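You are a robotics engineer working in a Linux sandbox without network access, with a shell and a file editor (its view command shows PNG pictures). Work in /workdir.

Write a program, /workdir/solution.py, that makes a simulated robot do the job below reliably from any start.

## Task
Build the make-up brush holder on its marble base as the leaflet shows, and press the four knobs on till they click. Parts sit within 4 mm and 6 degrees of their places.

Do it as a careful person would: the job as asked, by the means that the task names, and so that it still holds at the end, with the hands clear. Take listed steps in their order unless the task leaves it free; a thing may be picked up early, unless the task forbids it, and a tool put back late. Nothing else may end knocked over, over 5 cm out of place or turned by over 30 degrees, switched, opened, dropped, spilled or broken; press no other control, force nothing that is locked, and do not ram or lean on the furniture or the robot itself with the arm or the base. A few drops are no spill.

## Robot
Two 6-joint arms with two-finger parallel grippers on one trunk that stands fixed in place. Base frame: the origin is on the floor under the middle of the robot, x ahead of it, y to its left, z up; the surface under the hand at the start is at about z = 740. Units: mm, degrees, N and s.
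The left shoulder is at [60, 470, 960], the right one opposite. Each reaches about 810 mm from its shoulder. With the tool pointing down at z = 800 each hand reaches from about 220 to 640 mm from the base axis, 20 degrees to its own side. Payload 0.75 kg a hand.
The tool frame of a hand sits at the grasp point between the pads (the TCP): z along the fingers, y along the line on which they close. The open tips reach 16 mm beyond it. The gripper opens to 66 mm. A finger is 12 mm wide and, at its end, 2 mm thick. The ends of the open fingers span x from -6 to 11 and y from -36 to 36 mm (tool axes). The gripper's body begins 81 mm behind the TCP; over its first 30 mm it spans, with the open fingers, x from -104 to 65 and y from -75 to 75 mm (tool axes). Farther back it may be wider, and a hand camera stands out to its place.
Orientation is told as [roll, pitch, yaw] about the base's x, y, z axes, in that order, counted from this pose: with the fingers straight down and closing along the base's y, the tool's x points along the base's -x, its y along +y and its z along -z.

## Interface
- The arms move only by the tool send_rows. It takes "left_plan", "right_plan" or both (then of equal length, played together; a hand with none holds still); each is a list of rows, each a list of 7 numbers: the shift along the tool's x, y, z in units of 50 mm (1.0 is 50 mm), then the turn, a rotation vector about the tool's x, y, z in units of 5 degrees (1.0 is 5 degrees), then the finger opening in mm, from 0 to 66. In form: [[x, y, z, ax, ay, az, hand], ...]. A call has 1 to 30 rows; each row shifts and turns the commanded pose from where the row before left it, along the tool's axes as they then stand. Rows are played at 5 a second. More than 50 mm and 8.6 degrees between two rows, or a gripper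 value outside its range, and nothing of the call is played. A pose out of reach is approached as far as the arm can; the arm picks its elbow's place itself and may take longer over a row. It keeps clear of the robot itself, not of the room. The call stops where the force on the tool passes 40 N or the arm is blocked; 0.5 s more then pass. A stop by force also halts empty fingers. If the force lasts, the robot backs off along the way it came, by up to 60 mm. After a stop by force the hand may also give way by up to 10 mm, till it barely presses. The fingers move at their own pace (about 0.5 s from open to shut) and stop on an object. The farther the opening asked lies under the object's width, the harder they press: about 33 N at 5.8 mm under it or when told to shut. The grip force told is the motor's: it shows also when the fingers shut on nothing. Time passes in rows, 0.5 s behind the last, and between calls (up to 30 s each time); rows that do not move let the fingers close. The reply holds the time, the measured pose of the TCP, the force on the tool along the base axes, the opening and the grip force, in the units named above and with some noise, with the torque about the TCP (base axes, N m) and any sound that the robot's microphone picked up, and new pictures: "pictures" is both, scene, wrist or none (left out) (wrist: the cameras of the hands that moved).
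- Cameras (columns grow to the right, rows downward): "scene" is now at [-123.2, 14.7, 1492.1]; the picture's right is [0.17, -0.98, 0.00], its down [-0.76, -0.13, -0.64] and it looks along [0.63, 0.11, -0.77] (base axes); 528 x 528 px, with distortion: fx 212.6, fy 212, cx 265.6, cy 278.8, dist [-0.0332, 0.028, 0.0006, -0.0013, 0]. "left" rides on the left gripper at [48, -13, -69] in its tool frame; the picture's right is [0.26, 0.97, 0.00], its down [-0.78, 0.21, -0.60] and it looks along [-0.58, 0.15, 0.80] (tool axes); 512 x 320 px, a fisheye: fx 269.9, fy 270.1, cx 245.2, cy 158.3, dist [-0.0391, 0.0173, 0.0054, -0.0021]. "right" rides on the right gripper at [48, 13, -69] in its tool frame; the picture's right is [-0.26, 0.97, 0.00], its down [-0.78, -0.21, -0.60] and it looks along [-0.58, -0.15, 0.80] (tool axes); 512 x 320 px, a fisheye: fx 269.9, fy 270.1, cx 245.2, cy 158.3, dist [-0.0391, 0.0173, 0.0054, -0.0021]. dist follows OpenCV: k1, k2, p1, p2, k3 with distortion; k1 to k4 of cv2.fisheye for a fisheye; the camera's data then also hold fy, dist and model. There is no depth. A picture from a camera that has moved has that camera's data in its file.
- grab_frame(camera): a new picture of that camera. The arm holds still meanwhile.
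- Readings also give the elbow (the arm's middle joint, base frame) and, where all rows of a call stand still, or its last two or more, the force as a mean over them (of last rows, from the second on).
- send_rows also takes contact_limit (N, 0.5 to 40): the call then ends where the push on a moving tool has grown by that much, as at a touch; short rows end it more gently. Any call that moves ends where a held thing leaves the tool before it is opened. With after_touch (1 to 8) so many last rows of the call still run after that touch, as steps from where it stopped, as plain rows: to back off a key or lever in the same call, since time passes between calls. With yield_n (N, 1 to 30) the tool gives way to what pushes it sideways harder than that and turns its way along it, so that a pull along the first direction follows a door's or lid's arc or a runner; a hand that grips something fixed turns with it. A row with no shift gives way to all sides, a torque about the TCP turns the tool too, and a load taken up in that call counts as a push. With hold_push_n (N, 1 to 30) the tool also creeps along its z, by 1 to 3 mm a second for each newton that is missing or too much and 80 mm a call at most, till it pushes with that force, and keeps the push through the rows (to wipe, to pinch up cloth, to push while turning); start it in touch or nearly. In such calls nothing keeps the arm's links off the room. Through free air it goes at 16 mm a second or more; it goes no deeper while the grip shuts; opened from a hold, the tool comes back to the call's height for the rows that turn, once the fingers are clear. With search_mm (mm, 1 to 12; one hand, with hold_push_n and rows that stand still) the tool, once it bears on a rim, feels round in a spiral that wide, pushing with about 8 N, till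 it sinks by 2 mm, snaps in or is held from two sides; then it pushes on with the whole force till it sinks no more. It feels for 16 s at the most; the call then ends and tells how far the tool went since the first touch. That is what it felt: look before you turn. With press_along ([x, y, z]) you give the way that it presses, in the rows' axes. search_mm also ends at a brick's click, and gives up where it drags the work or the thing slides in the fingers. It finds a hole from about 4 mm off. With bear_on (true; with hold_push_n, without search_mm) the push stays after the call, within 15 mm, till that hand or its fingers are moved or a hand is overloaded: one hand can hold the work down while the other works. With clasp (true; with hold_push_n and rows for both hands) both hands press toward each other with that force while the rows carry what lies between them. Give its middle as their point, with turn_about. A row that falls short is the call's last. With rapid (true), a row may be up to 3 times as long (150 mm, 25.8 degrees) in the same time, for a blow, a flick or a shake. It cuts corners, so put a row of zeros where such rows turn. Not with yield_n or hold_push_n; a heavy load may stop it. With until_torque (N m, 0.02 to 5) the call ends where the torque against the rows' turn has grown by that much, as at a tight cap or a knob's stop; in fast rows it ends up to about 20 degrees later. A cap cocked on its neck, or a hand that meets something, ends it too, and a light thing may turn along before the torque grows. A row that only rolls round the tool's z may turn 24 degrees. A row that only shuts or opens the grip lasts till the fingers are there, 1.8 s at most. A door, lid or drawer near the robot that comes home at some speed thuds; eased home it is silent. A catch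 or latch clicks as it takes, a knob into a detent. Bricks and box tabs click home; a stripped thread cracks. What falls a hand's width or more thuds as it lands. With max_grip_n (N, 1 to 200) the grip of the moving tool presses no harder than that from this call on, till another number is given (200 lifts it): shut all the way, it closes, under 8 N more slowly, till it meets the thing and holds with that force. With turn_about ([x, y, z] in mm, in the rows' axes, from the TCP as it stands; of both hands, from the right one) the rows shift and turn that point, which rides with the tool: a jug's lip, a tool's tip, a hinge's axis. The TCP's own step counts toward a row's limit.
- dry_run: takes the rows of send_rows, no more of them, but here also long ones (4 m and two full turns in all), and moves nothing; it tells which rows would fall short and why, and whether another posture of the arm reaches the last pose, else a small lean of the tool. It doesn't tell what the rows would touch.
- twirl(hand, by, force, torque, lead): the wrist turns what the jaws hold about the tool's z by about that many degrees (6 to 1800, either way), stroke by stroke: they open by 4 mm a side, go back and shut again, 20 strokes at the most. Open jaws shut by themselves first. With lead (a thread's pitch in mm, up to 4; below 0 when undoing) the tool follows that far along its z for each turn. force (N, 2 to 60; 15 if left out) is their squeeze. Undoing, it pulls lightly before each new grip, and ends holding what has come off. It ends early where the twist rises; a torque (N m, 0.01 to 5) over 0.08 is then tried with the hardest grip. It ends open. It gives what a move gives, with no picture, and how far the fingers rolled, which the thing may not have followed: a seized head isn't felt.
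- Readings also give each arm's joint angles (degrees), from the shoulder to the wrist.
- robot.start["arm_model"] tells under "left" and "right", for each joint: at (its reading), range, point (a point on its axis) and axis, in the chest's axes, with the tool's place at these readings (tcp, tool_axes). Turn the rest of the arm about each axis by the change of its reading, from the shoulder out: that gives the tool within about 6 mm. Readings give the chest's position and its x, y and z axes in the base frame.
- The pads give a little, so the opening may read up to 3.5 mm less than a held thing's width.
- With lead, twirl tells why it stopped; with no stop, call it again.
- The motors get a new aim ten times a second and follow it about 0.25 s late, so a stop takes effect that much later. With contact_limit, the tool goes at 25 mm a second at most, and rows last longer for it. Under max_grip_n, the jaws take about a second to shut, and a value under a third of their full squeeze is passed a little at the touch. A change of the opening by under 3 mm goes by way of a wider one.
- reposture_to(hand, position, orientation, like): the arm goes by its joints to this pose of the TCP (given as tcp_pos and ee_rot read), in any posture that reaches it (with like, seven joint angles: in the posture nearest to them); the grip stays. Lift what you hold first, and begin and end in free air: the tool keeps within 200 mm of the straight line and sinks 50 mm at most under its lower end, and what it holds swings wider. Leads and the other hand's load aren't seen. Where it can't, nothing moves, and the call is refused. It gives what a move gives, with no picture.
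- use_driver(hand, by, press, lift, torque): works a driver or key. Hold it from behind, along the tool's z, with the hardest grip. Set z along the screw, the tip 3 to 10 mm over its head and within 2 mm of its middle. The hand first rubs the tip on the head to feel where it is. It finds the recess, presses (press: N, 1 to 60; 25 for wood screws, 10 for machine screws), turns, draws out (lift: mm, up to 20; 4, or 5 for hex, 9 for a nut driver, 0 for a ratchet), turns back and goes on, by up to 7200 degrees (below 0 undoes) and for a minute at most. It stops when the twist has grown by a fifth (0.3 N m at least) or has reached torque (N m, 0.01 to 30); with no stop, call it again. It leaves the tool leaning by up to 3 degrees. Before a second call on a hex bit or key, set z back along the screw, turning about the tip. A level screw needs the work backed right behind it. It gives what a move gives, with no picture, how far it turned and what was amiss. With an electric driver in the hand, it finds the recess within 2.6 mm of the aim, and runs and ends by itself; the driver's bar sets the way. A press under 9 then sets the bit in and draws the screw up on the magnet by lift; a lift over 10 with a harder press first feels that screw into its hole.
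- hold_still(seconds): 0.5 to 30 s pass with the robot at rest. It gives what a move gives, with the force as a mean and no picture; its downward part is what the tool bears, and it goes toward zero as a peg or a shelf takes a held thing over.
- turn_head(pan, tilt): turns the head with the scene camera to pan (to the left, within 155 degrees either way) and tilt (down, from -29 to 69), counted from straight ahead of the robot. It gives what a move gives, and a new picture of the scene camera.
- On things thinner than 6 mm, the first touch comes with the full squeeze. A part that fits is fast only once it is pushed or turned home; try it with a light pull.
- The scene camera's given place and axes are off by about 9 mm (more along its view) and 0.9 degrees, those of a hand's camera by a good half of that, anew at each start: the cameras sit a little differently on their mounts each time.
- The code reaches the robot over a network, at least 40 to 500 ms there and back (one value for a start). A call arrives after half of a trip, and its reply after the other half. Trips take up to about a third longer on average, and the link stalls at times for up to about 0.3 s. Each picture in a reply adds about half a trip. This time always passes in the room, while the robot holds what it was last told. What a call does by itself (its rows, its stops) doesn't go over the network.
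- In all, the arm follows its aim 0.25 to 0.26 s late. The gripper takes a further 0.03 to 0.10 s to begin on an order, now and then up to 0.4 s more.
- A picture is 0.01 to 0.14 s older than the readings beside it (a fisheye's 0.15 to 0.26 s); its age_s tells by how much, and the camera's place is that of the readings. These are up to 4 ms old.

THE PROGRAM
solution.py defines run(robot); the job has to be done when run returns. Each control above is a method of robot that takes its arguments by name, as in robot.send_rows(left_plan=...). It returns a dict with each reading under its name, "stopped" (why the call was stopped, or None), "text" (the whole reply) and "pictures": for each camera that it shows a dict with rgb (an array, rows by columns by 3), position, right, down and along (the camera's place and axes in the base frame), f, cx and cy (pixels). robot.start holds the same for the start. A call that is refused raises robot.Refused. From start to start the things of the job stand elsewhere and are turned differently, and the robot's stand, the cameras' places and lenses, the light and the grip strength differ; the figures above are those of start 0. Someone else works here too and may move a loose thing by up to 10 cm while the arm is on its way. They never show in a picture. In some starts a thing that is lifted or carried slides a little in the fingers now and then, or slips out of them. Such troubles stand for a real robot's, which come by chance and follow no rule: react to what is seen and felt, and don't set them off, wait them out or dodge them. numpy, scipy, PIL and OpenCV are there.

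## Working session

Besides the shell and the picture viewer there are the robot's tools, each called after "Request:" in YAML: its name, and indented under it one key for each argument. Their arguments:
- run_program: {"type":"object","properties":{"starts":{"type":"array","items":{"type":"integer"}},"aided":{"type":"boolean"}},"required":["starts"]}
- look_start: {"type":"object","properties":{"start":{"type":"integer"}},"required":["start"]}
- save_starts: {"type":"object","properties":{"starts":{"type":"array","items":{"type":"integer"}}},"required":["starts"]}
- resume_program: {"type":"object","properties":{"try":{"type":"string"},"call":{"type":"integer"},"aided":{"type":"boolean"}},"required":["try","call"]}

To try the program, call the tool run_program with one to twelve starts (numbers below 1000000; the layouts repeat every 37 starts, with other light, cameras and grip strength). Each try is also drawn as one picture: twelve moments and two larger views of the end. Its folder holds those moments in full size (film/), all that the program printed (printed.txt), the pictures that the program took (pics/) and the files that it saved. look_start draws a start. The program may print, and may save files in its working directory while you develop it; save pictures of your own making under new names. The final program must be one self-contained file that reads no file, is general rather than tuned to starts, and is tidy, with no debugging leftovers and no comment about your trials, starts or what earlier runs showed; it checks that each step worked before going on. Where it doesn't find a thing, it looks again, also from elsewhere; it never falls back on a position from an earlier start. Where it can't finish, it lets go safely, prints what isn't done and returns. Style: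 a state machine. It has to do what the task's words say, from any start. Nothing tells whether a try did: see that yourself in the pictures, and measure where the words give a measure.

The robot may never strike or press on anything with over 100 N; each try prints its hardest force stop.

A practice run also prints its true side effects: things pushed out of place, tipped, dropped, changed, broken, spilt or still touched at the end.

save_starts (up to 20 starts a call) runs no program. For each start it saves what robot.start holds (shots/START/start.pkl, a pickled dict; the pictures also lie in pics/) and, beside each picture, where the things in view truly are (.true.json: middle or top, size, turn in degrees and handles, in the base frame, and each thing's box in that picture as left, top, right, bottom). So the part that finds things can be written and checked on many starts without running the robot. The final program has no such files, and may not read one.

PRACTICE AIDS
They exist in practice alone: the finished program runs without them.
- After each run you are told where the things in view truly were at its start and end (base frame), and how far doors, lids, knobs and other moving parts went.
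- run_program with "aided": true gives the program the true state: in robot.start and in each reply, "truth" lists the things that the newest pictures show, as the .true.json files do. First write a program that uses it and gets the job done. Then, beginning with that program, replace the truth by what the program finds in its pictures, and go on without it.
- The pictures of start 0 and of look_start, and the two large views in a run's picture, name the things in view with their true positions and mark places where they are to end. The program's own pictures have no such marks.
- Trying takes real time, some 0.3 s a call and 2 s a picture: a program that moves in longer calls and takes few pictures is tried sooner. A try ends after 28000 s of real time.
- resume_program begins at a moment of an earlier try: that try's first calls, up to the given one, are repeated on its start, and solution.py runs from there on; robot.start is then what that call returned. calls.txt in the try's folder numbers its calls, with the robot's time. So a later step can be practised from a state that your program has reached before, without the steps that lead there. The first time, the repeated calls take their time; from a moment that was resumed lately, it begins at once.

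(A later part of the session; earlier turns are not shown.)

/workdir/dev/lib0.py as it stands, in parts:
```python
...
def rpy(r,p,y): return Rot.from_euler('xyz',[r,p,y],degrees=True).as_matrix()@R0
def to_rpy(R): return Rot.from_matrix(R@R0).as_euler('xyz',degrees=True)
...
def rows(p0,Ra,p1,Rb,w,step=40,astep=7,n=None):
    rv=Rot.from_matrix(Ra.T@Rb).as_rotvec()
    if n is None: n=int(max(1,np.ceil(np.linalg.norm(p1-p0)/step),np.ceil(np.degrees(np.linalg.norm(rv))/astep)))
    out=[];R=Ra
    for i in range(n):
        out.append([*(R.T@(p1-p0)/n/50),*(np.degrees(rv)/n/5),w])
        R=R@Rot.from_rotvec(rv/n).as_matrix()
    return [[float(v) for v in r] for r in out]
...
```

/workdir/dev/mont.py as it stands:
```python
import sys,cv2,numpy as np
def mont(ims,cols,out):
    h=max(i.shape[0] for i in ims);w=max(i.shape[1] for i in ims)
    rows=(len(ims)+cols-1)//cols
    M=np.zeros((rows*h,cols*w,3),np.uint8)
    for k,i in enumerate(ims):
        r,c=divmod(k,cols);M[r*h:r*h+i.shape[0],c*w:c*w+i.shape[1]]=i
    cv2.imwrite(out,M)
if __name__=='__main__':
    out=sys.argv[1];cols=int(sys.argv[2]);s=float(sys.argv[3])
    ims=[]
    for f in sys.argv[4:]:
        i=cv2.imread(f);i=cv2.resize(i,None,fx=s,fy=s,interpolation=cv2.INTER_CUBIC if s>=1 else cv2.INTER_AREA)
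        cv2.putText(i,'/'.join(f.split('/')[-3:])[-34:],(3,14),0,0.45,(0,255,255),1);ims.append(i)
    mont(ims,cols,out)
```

View /workdir/tmp/a.png

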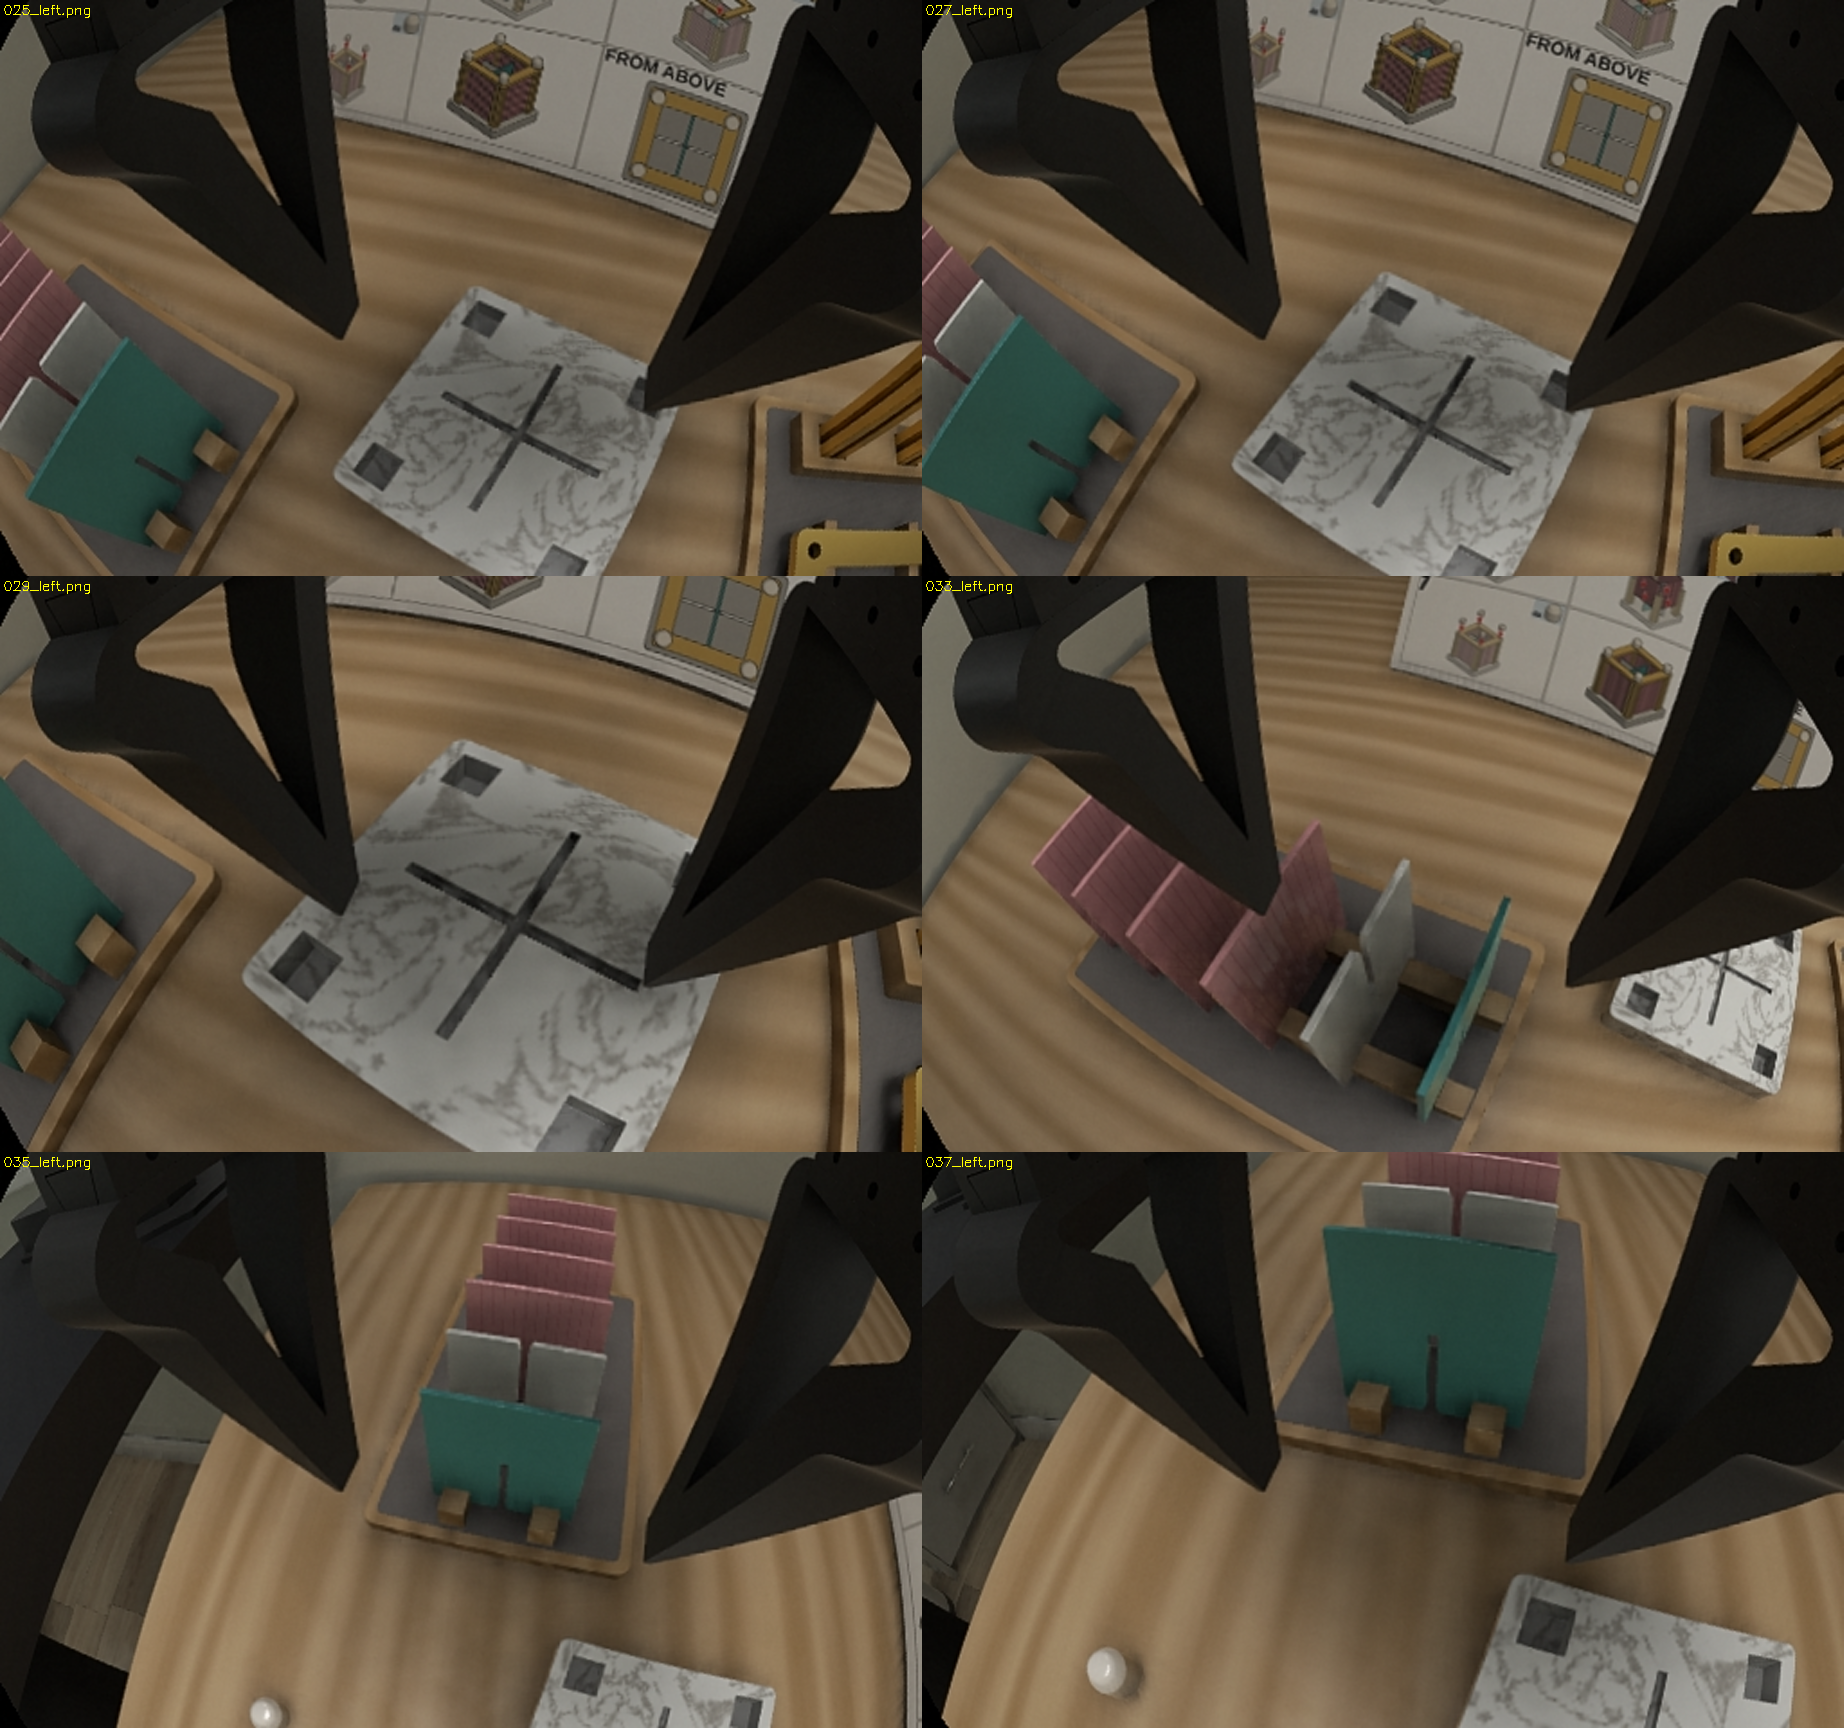

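View /workdir/tmp/b.png

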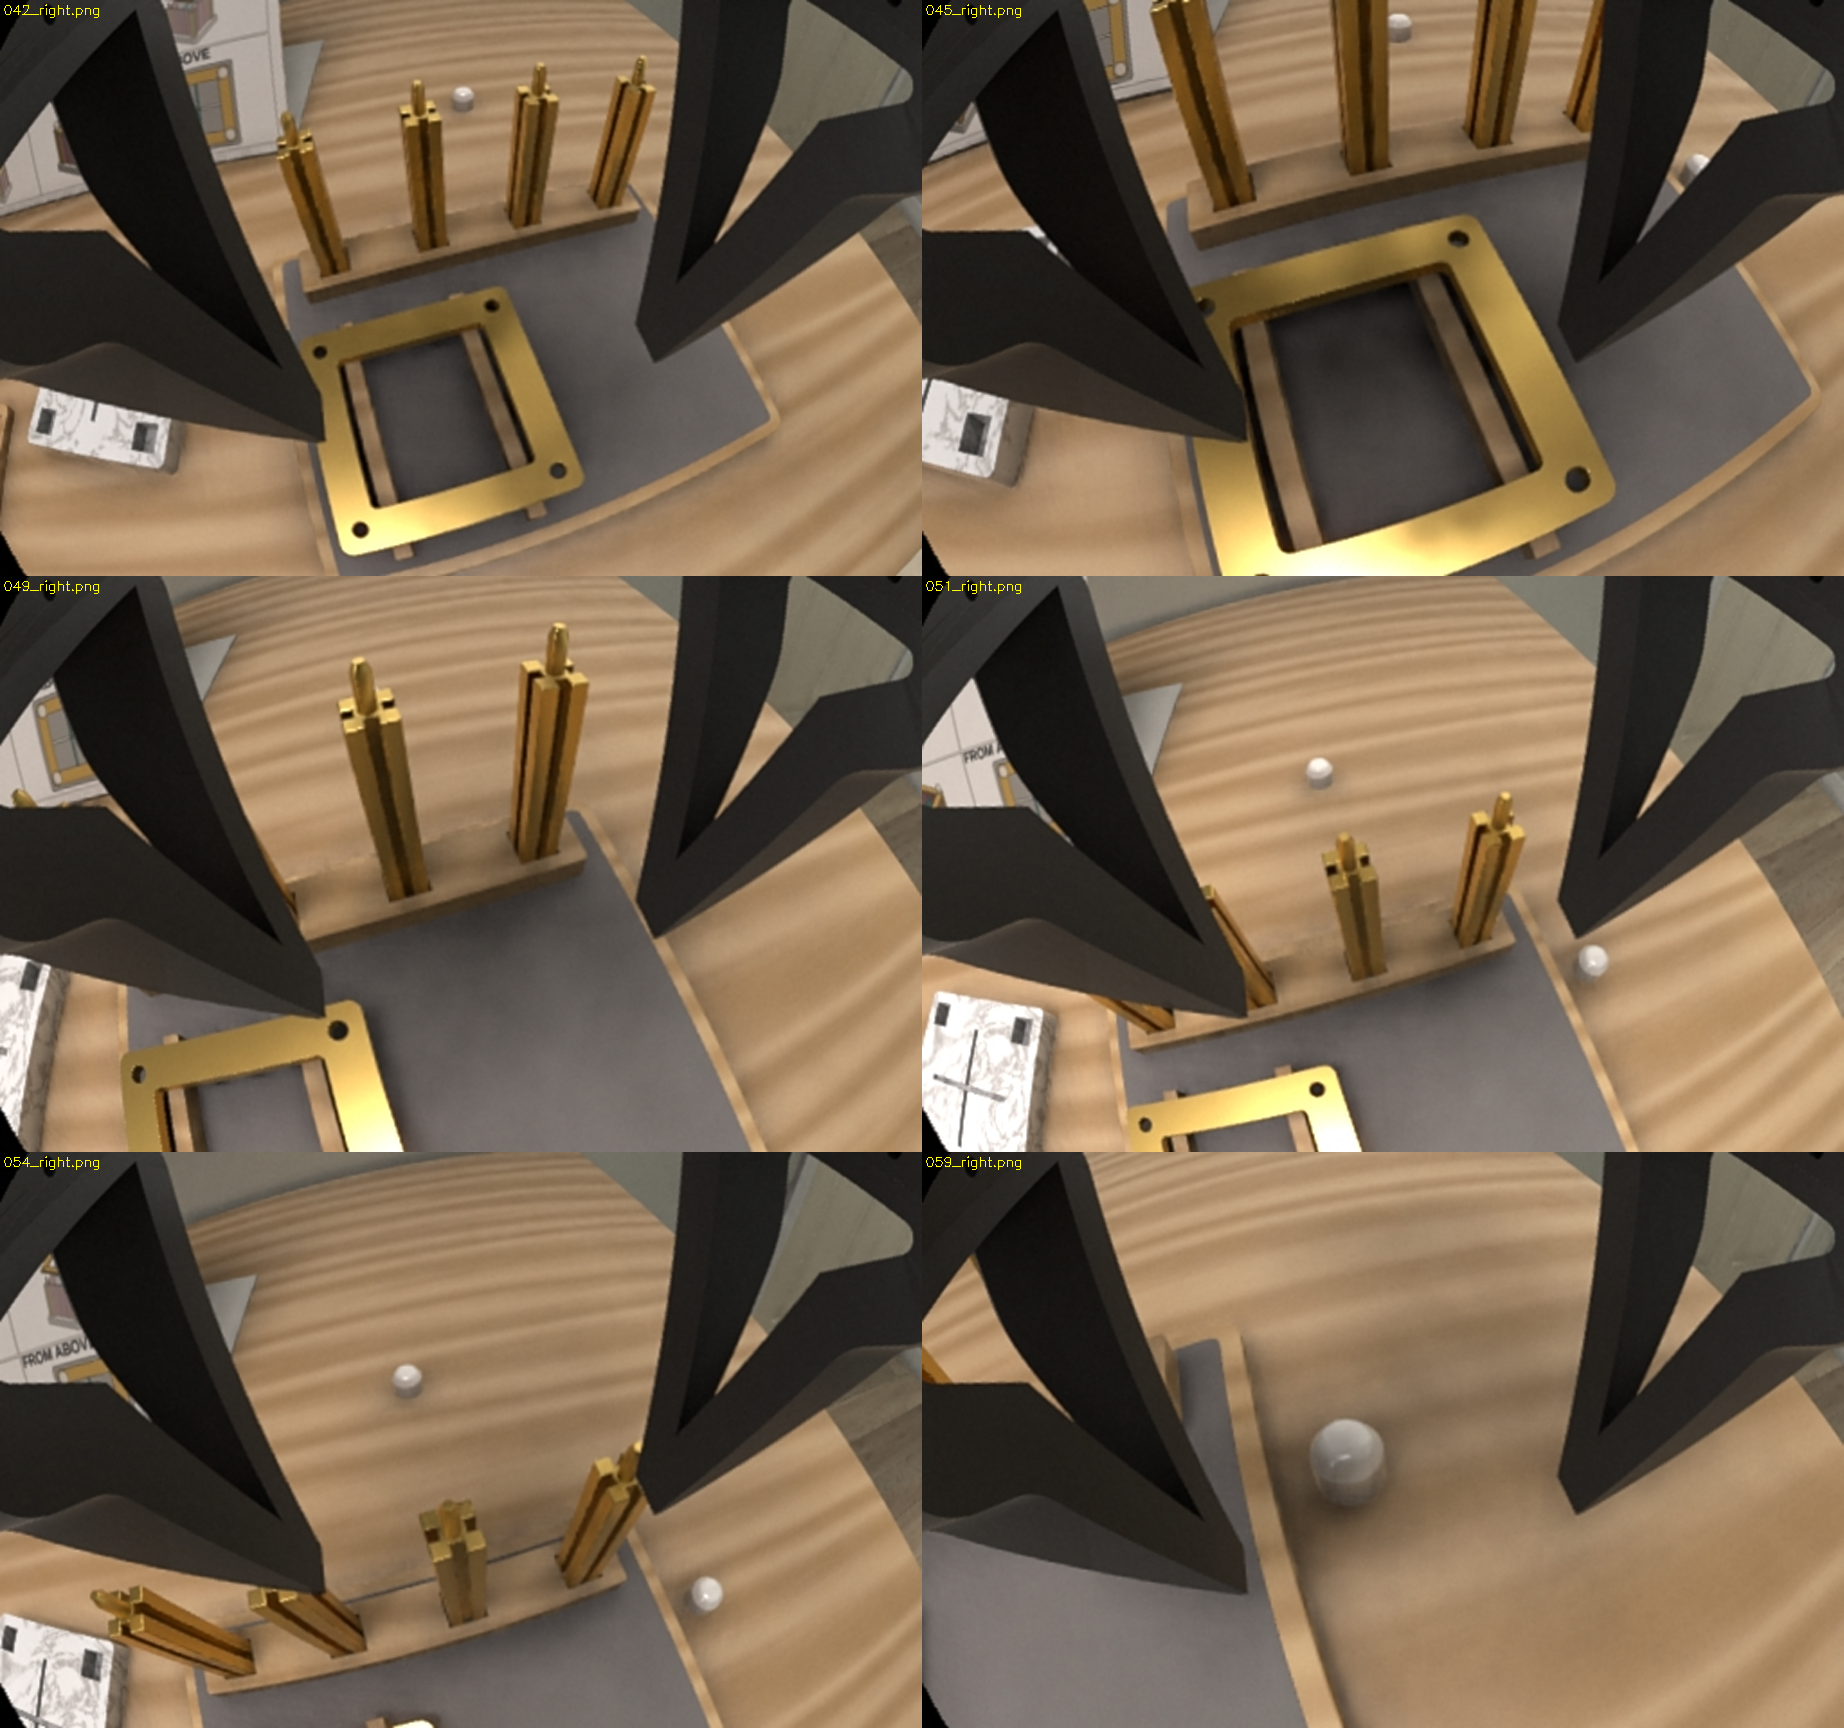

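```bash
cd /workdir; cat > dev/v0.py <<'E'
import numpy as np,cv2,pickle
from scipy.spatial.transform import Rotation as Rot
from scipy.optimize import least_squares
from scipy.ndimage import map_coordinates
def T_(R=None,p=None):
    T=np.eye(4)
    if R is not None:T[:3,:3]=R
    if p is not None:T[:3,3]=p
    return T
def Rz(a):return Rot.from_euler('z',a,degrees=True).as_matrix()
def ap(T,P):return np.asarray(P,float)@T[:3,:3].T+T[:3,3]
def inv(T):return T_(T[:3,:3].T,-T[:3,:3].T@T[:3,3])
def ex(v):return T_(Rot.from_rotvec(np.radians(v[3:6])).as_matrix(),v[:3])
def lg(T):return np.r_[T[:3,3],np.degrees(Rot.from_matrix(T[:3,:3]).as_rotvec())]
def camT(p):
    R=np.c_[p['right'],p['down'],p['along']];u,_,v=np.linalg.svd(R)
    return T_(u@v,p['position'])
def proj(p,P):
    r=np.hypot(P[...,0],P[...,1])+1e-9;t=np.arctan2(r,P[...,2]);k=p['dist'];t2=t*t
    d=t*(1+t2*(k[0]+t2*(k[1]+t2*(k[2]+t2*k[3]))))/r
    return np.stack([p['f']*d*P[...,0]+p['cx'],p['fy']*d*P[...,1]+p['cy']],-1)
def ray(p,uv):
    uv=np.asarray(uv,float)
    x=(uv[...,0]-p['cx'])/p['f'];y=(uv[...,1]-p['cy'])/p['fy'];r=np.hypot(x,y)+1e-9;t=r.copy();k=p['dist']
    for _ in range(8):
        t2=t*t;t=r/(1+t2*(k[0]+t2*(k[1]+t2*(k[2]+t2*k[3]))))
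    return np.stack([np.sin(t)*x/r,np.sin(t)*y/r,np.cos(t)],-1)
def ortho(p,Tco,x0,x1,y0,y1,s):
    X,Y=np.meshgrid(np.arange(x0,x1,1/s),np.arange(y1,y0,-1/s))
    uv=proj(p,ap(Tco,np.stack([X,Y,0*X],-1))).astype(np.float32)
    return cv2.remap(p['rgb'][...,::-1].copy(),uv[...,0],uv[...,1],cv2.INTER_CUBIC)
def grid(im,x0,x1,y0,y1,s,step=10):
    im=im.copy()
    for x in range(int(np.ceil(x0/step))*step,int(x1),step):
        u=int(round((x-x0)*s));cv2.line(im,(u,0),(u,12),(0,255,255),1);cv2.putText(im,str(x),(u+2,24),0,0.4,(0,255,255))
    for y in range(int(np.ceil(y0/step))*step,int(y1),step):
        v=int(round((y1-y)*s));cv2.line(im,(0,v),(12,v),(0,255,255),1);cv2.putText(im,str(y),(14,v+4),0,0.4,(0,255,255))
    return im
def pnp(p,uv,P,T0):
    f=lambda v:(proj(p,ap(T0@ex(v),P))-uv).ravel()
    s=least_squares(f,np.zeros(6));return T0@ex(s.x),s.fun
E
python - <<'E'
import sys;sys.path.insert(0,'dev')
from v0 import *
from mont import mont
L=pickle.load(open('runs/003_start0/log.pkl','rb'))
ims=[]
for i,(tag,c,r) in enumerate(L):
    print(i,tag,c,r['taken'] if i==0 else '')
for i in (9,10,11):
    p=L[i][2]['pictures']['left']
    Tb=T_(Rz(-106+90),[515,76,757])
    ims.append(grid(ortho(p,inv(camT(p))@Tb,-80,80,-80,80,4),-80,80,-80,80,4))
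mont(ims,3,'tmp/a.png')
E
```

```text
0 a left 
1 leaf left 
2 leaf left 
3 leaf left 
4 leaf left 
5 leaf left 
6 leaf left 
7 leaf left 
8 leaf left 
9 base left 
10 base left 
11 base left 
12 rack left 
13 rack left 
14 rack left 
15 post right 
16 post right 
17 post right 
18 post right 
19 post right 
20 post right 
21 post right 
22 post right 
23 end scene 
```

View /workdir/tmp/a.png

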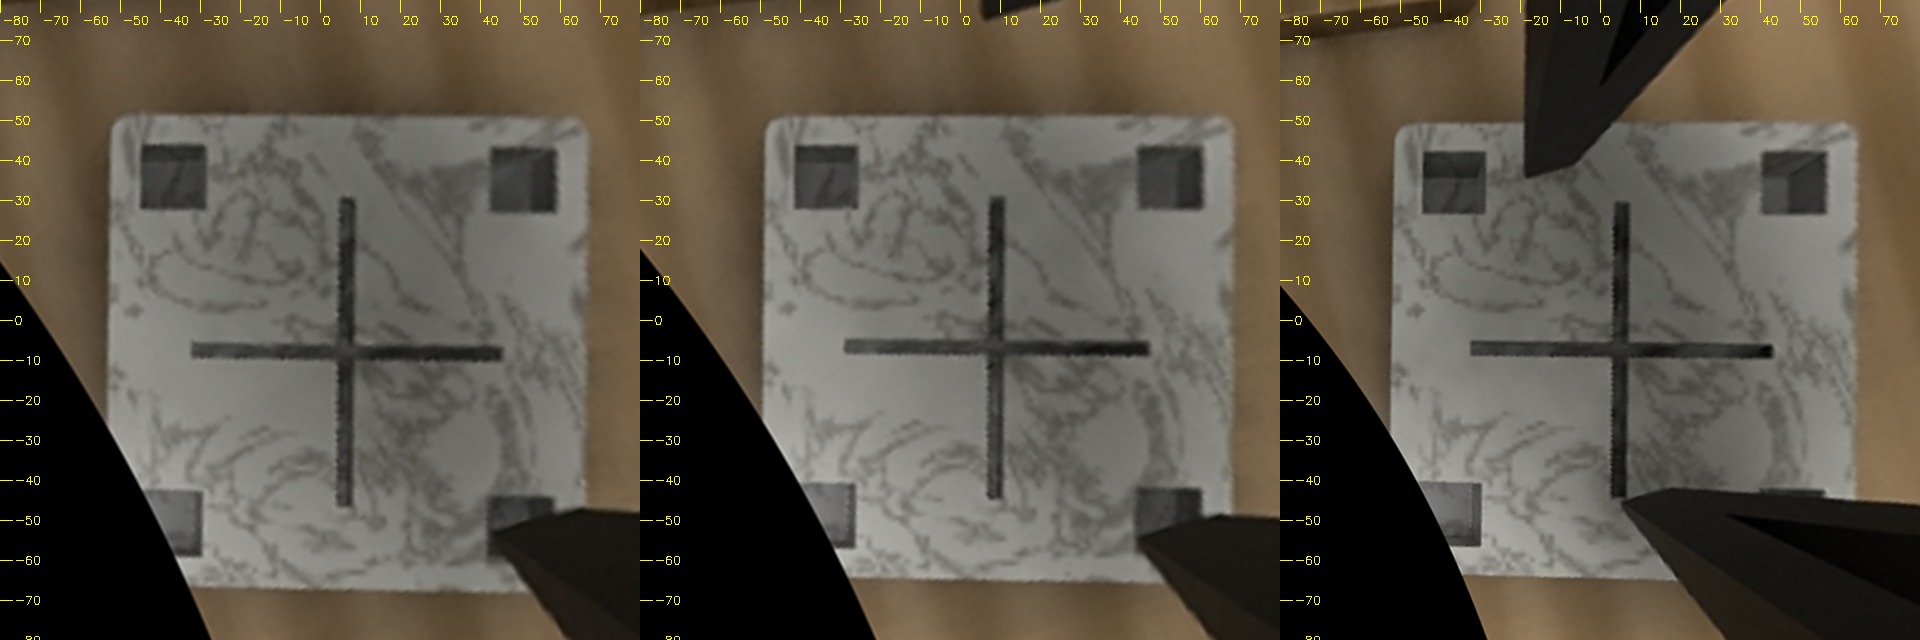

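```bash
cd /workdir; cat dev/lib0.py > solution.py; cat >> solution.py <<'E'
def run(robot):
    x=X(robot);h='left'
    r=robot.dry_run(left_plan=[[0,0,0,0,0,0,66]]);print(r)
    r=robot.reposture_to(hand='right',position=[380,-300,1000],orientation=[0,0,0]);print(r['text'])
    p=np.array([415.,61,850]);R=rpy(0,0,-20)
    r=robot.reposture_to(hand='left',position=list(p),orientation=[0,0,-20]);print(r['text'])
    log=[]
    def step(dp,dr=(0,0,0),pic=True,tag='',n=1):
        nonlocal p,R
        p1=p+dp;R1=Rot.from_rotvec(np.radians(dr)).as_matrix()@R
        r=robot.send_rows(left_plan=rows(p,R,p1,R1,66,n=n),**({'pictures':'wrist'} if pic else {}))
        p,R=p1,R1;log.append((tag,p,R,r))
        print(tag,np.round(p,1),np.round(to_rpy(R),1),r['left_tcp_pos'],r['left_ee_rot'],r['left_joint angles'],r['left_ft_force'],r['t'])
    step([0,0,0],tag='0')
    for k in range(3):
        r=robot.hold_still(seconds=3);print('hold',r['left_tcp_pos'],r['left_ee_rot'],r['left_ft_force'])
    for ax,d,n in ((2,3,9),(0,1.5,8),(1,1.5,8)):
        for sg in (-1,1):
            for i in range(n):
                v=np.zeros(3);v[ax]=sg*d;step(v,tag='t%d'%ax)
    for ax in (0,1,2):
        for sg in (-1,1):
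            for i in range(5):
                v=np.zeros(3);v[ax]=sg*1;step([0,0,0],v,tag='r%d'%ax)
    for k in range(3):
        r=robot.hold_still(seconds=5);print('hold',r['left_tcp_pos'],r['left_ee_rot'],r['left_ft_force'])
    print(r['text'])
    pickle.dump((robot.start,log),open('log.pkl','wb'))
E
```

```text
(no output)
```

Request:
run_program:
  starts: [4]

```text
start 4: the program ran to its end; ended at 94 s after 90 calls; force stops 0; side effects: none; picture: runs/004_start4/film.png
truly, at the start (base frame, mm): marble base middle [401.0, 61.0, 748.0], turned 67.0 degrees; pink pane middle [306.0, 412.0, 795.0], turned 6.0 degrees; pink pane middle [310.0, 372.0, 795.0], turned 6.0 degrees; pink pane middle [314.0, 332.0, 795.0], turned 6.0 degrees; pink pane middle [318.0, 292.0, 795.0], turned 6.0 degrees; white divider middle [322.0, 253.0, 793.0], turned 6.0 degrees; teal divider middle [326.0, 213.0, 793.0], turned 6.0 degrees; grooved post middle [430.0, -88.0, 808.0], turned -91.0 degrees; grooved post middle [429.0, -144.0, 808.0], turned -91.0 degrees; grooved post middle [428.0, -200.0, 808.0], turned -91.0 degrees; grooved post middle [427.0, -256.0, 808.0], turned -91.0 degrees; top frame middle [330.0, -115.0, 764.0], turned -91.0 degrees; pearl knob middle [292.0, -223.0, 758.0], turned 46.0 degrees; pearl knob middle [520.0, -169.0, 749.0], turned -92.0 degrees; pearl knob middle [588.0, -194.0, 749.0], turned 72.0 degrees; post board middle [357.0, -170.0, 751.0], turned -91.0 degrees
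truly, at the end (base frame, mm): marble base middle [401.0, 61.0, 748.0], turned 67.0 degrees; pink pane middle [306.0, 412.0, 795.0], turned 6.0 degrees; pink pane middle [310.0, 372.0, 795.0], turned 6.0 degrees; pink pane middle [314.0, 332.0, 795.0], turned 6.0 degrees; pink pane middle [318.0, 292.0, 795.0], turned 6.0 degrees; white divider middle [322.0, 253.0, 793.0], turned 6.0 degrees; teal divider middle [326.0, 213.0, 793.0], turned 6.0 degrees; grooved post middle [430.0, -88.0, 808.0], turned -91.0 degrees; grooved post middle [429.0, -144.0, 808.0], turned -91.0 degrees; grooved post middle [428.0, -200.0, 808.0], turned -91.0 degrees; grooved post middle [427.0, -256.0, 808.0], turned -91.0 degrees; top frame middle [330.0, -115.0, 764.0], turned -91.0 degrees; pearl knob middle [292.0, -223.0, 758.0], turned 46.0 degrees; pearl knob middle [510.0, 60.0, 749.0], turned -124.0 degrees; pearl knob middle [588.0, -194.0, 749.0], turned 72.0 degrees; post board middle [357.0, -170.0, 751.0], turned -91.0 degrees
 68.3
r1 [415.  61. 850.] [  0.   0. -20.] [410.6, 65.2, 842.1] [0.5, 0.7, -20.2] [49.2, 44.5, 0.0, 63.1, -0.1, 73.3, 28.9] [-9.2, 11.0, 0.4] 69.1
r2 [415.  61. 850.] [  0.   0. -21.] [410.6, 65.1, 842.3] [0.5, 0.7, -20.7] [49.1, 44.5, 0.0, 63.0, -0.1, 73.4, 28.5] [-9.6, 10.5, 0.9] 69.9
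r2 [415.  61. 850.] [  0.   0. -22.] [410.7, 65.0, 841.7] [0.5, 0.8, -21.7] [49.1, 44.6, 0.0, 63.0, -0.1, 73.4, 27.4] [-8.0, 10.2, 0.3] 70.7
r2 [415.  61. 850.] [  0.   0. -23.] [410.8, 64.9, 841.8] [0.5, 0.7, -22.6] [49.1, 44.6, 0.0, 62.9, -0.1, 73.4, 26.5] [-9.9, 11.2, 0.7] 71.4
r2 [415.  61. 850.] [  0.   0. -24.] [411.0, 64.7, 842.0] [0.4, 0.7, -23.6] [49.1, 44.6, 0.0, 62.9, -0.1, 73.4, 25.5] [-9.4, 10.6, 0.3] 72.2
r2 [415.  61. 850.] [  0.   0. -25.] [411.5, 64.2, 842.2] [0.6, 1.0, -24.8] [49.1, 45.0, 0.0, 62.1, -0.1, 74.1, 24.4] [-8.9, 8.6, 0.3] 73.0
r2 [415.  61. 850.] [  0.   0. -24.] [411.6, 64.1, 842.2] [0.6, 1.0, -24.4] [49.1, 45.0, 0.0, 62.1, -0.1, 74.1, 24.7] [-7.2, 8.0, -0.5] 73.8
r2 [415.  61. 850.] [  0.   0. -23.] [411.6, 64.1, 842.2] [0.6, 1.0, -23.4] [49.1, 45.0, 0.0, 62.0, -0.1, 74.1, 25.8] [-4.0, 5.0, 1.0] 74.5
r2 [415.  61. 850.] [  0.   0. -22.] [411.7, 64.1, 842.2] [0.6, 1.0, -22.4] [49.1, 45.0, 0.0, 62.0, -0.1, 74.1, 26.7] [-4.6, 4.7, 0.4] 75.3
r2 [415.  61. 850.] [  0.   0. -21.] [411.8, 63.9, 842.6] [0.6, 0.9, -21.1] [49.1, 45.0, 0.0, 61.9, -0.1, 74.2, 28.0] [-9.8, 10.9, 0.3] 76.1
r2 [415.  61. 850.] [  0.   0. -20.] [411.9, 63.9, 842.6] [0.7, 0.9, -20.4] [49.1, 45.1, 0.0, 61.9, -0.1, 74.2, 28.7] [-0.7, -0.3, 2.2] 76.9
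hold [411.8, 64.1, 842.0] [0.7, 1.0, -20.4] [0.1, 0.6, 1.7]
hold [411.8, 64.2, 841.3] [0.7, 1.0, -20.4] [-0.7, -0.1, 1.6]
hold [411.8, 64.2, 840.9] [0.7, 1.0, -20.3] [-1.0, 1.1, 0.0]
t: 93.5
left_tcp_pos: [411.8, 64.2, 840.9]
left_ee_rot: [0.7, 1.0, -20.3]
left_ft_force: [-1.0, 1.1, 0.0]
left_mean force: [-0.53, 0.58, 0.94]
left_ft_torque: [0.07, 0.02, -0.05]
left_width: 66.1
left_gripper_force: 0.0
left_joint angles: [49.1, 45.2, 0.0, 62.0, -0.1, 74.1, 28.7]
left_elbow: [226.9, 276.9, 1129.0]
right_tcp_pos: [378.7, -300.6, 993.9]
right_ee_rot: [-0.5, 0.8, -0.1]
right_ft_force: [-0.2, -0.3, 0.4]
right_mean force: [0.44, 0.35, -0.04]
right_ft_torque: [0.0, 0.01, -0.01]
right_width: 66.1
right_gripper_force: 0.0
right_joint angles: [28.0, 2.2, 0.0, 100.1, 0.0, 78.7, 28.1]
right_elbow: [123.0, -437.1, 1256.9]
chest position: [-0.0, 0.1, 960.1]
chest axes: [[1.0, 0.0, 0.0], [0.0, 1.0, 0.0], [0.0, 0.0, 1.0]]
head pan, tilt: [13.4, 61.0]
```

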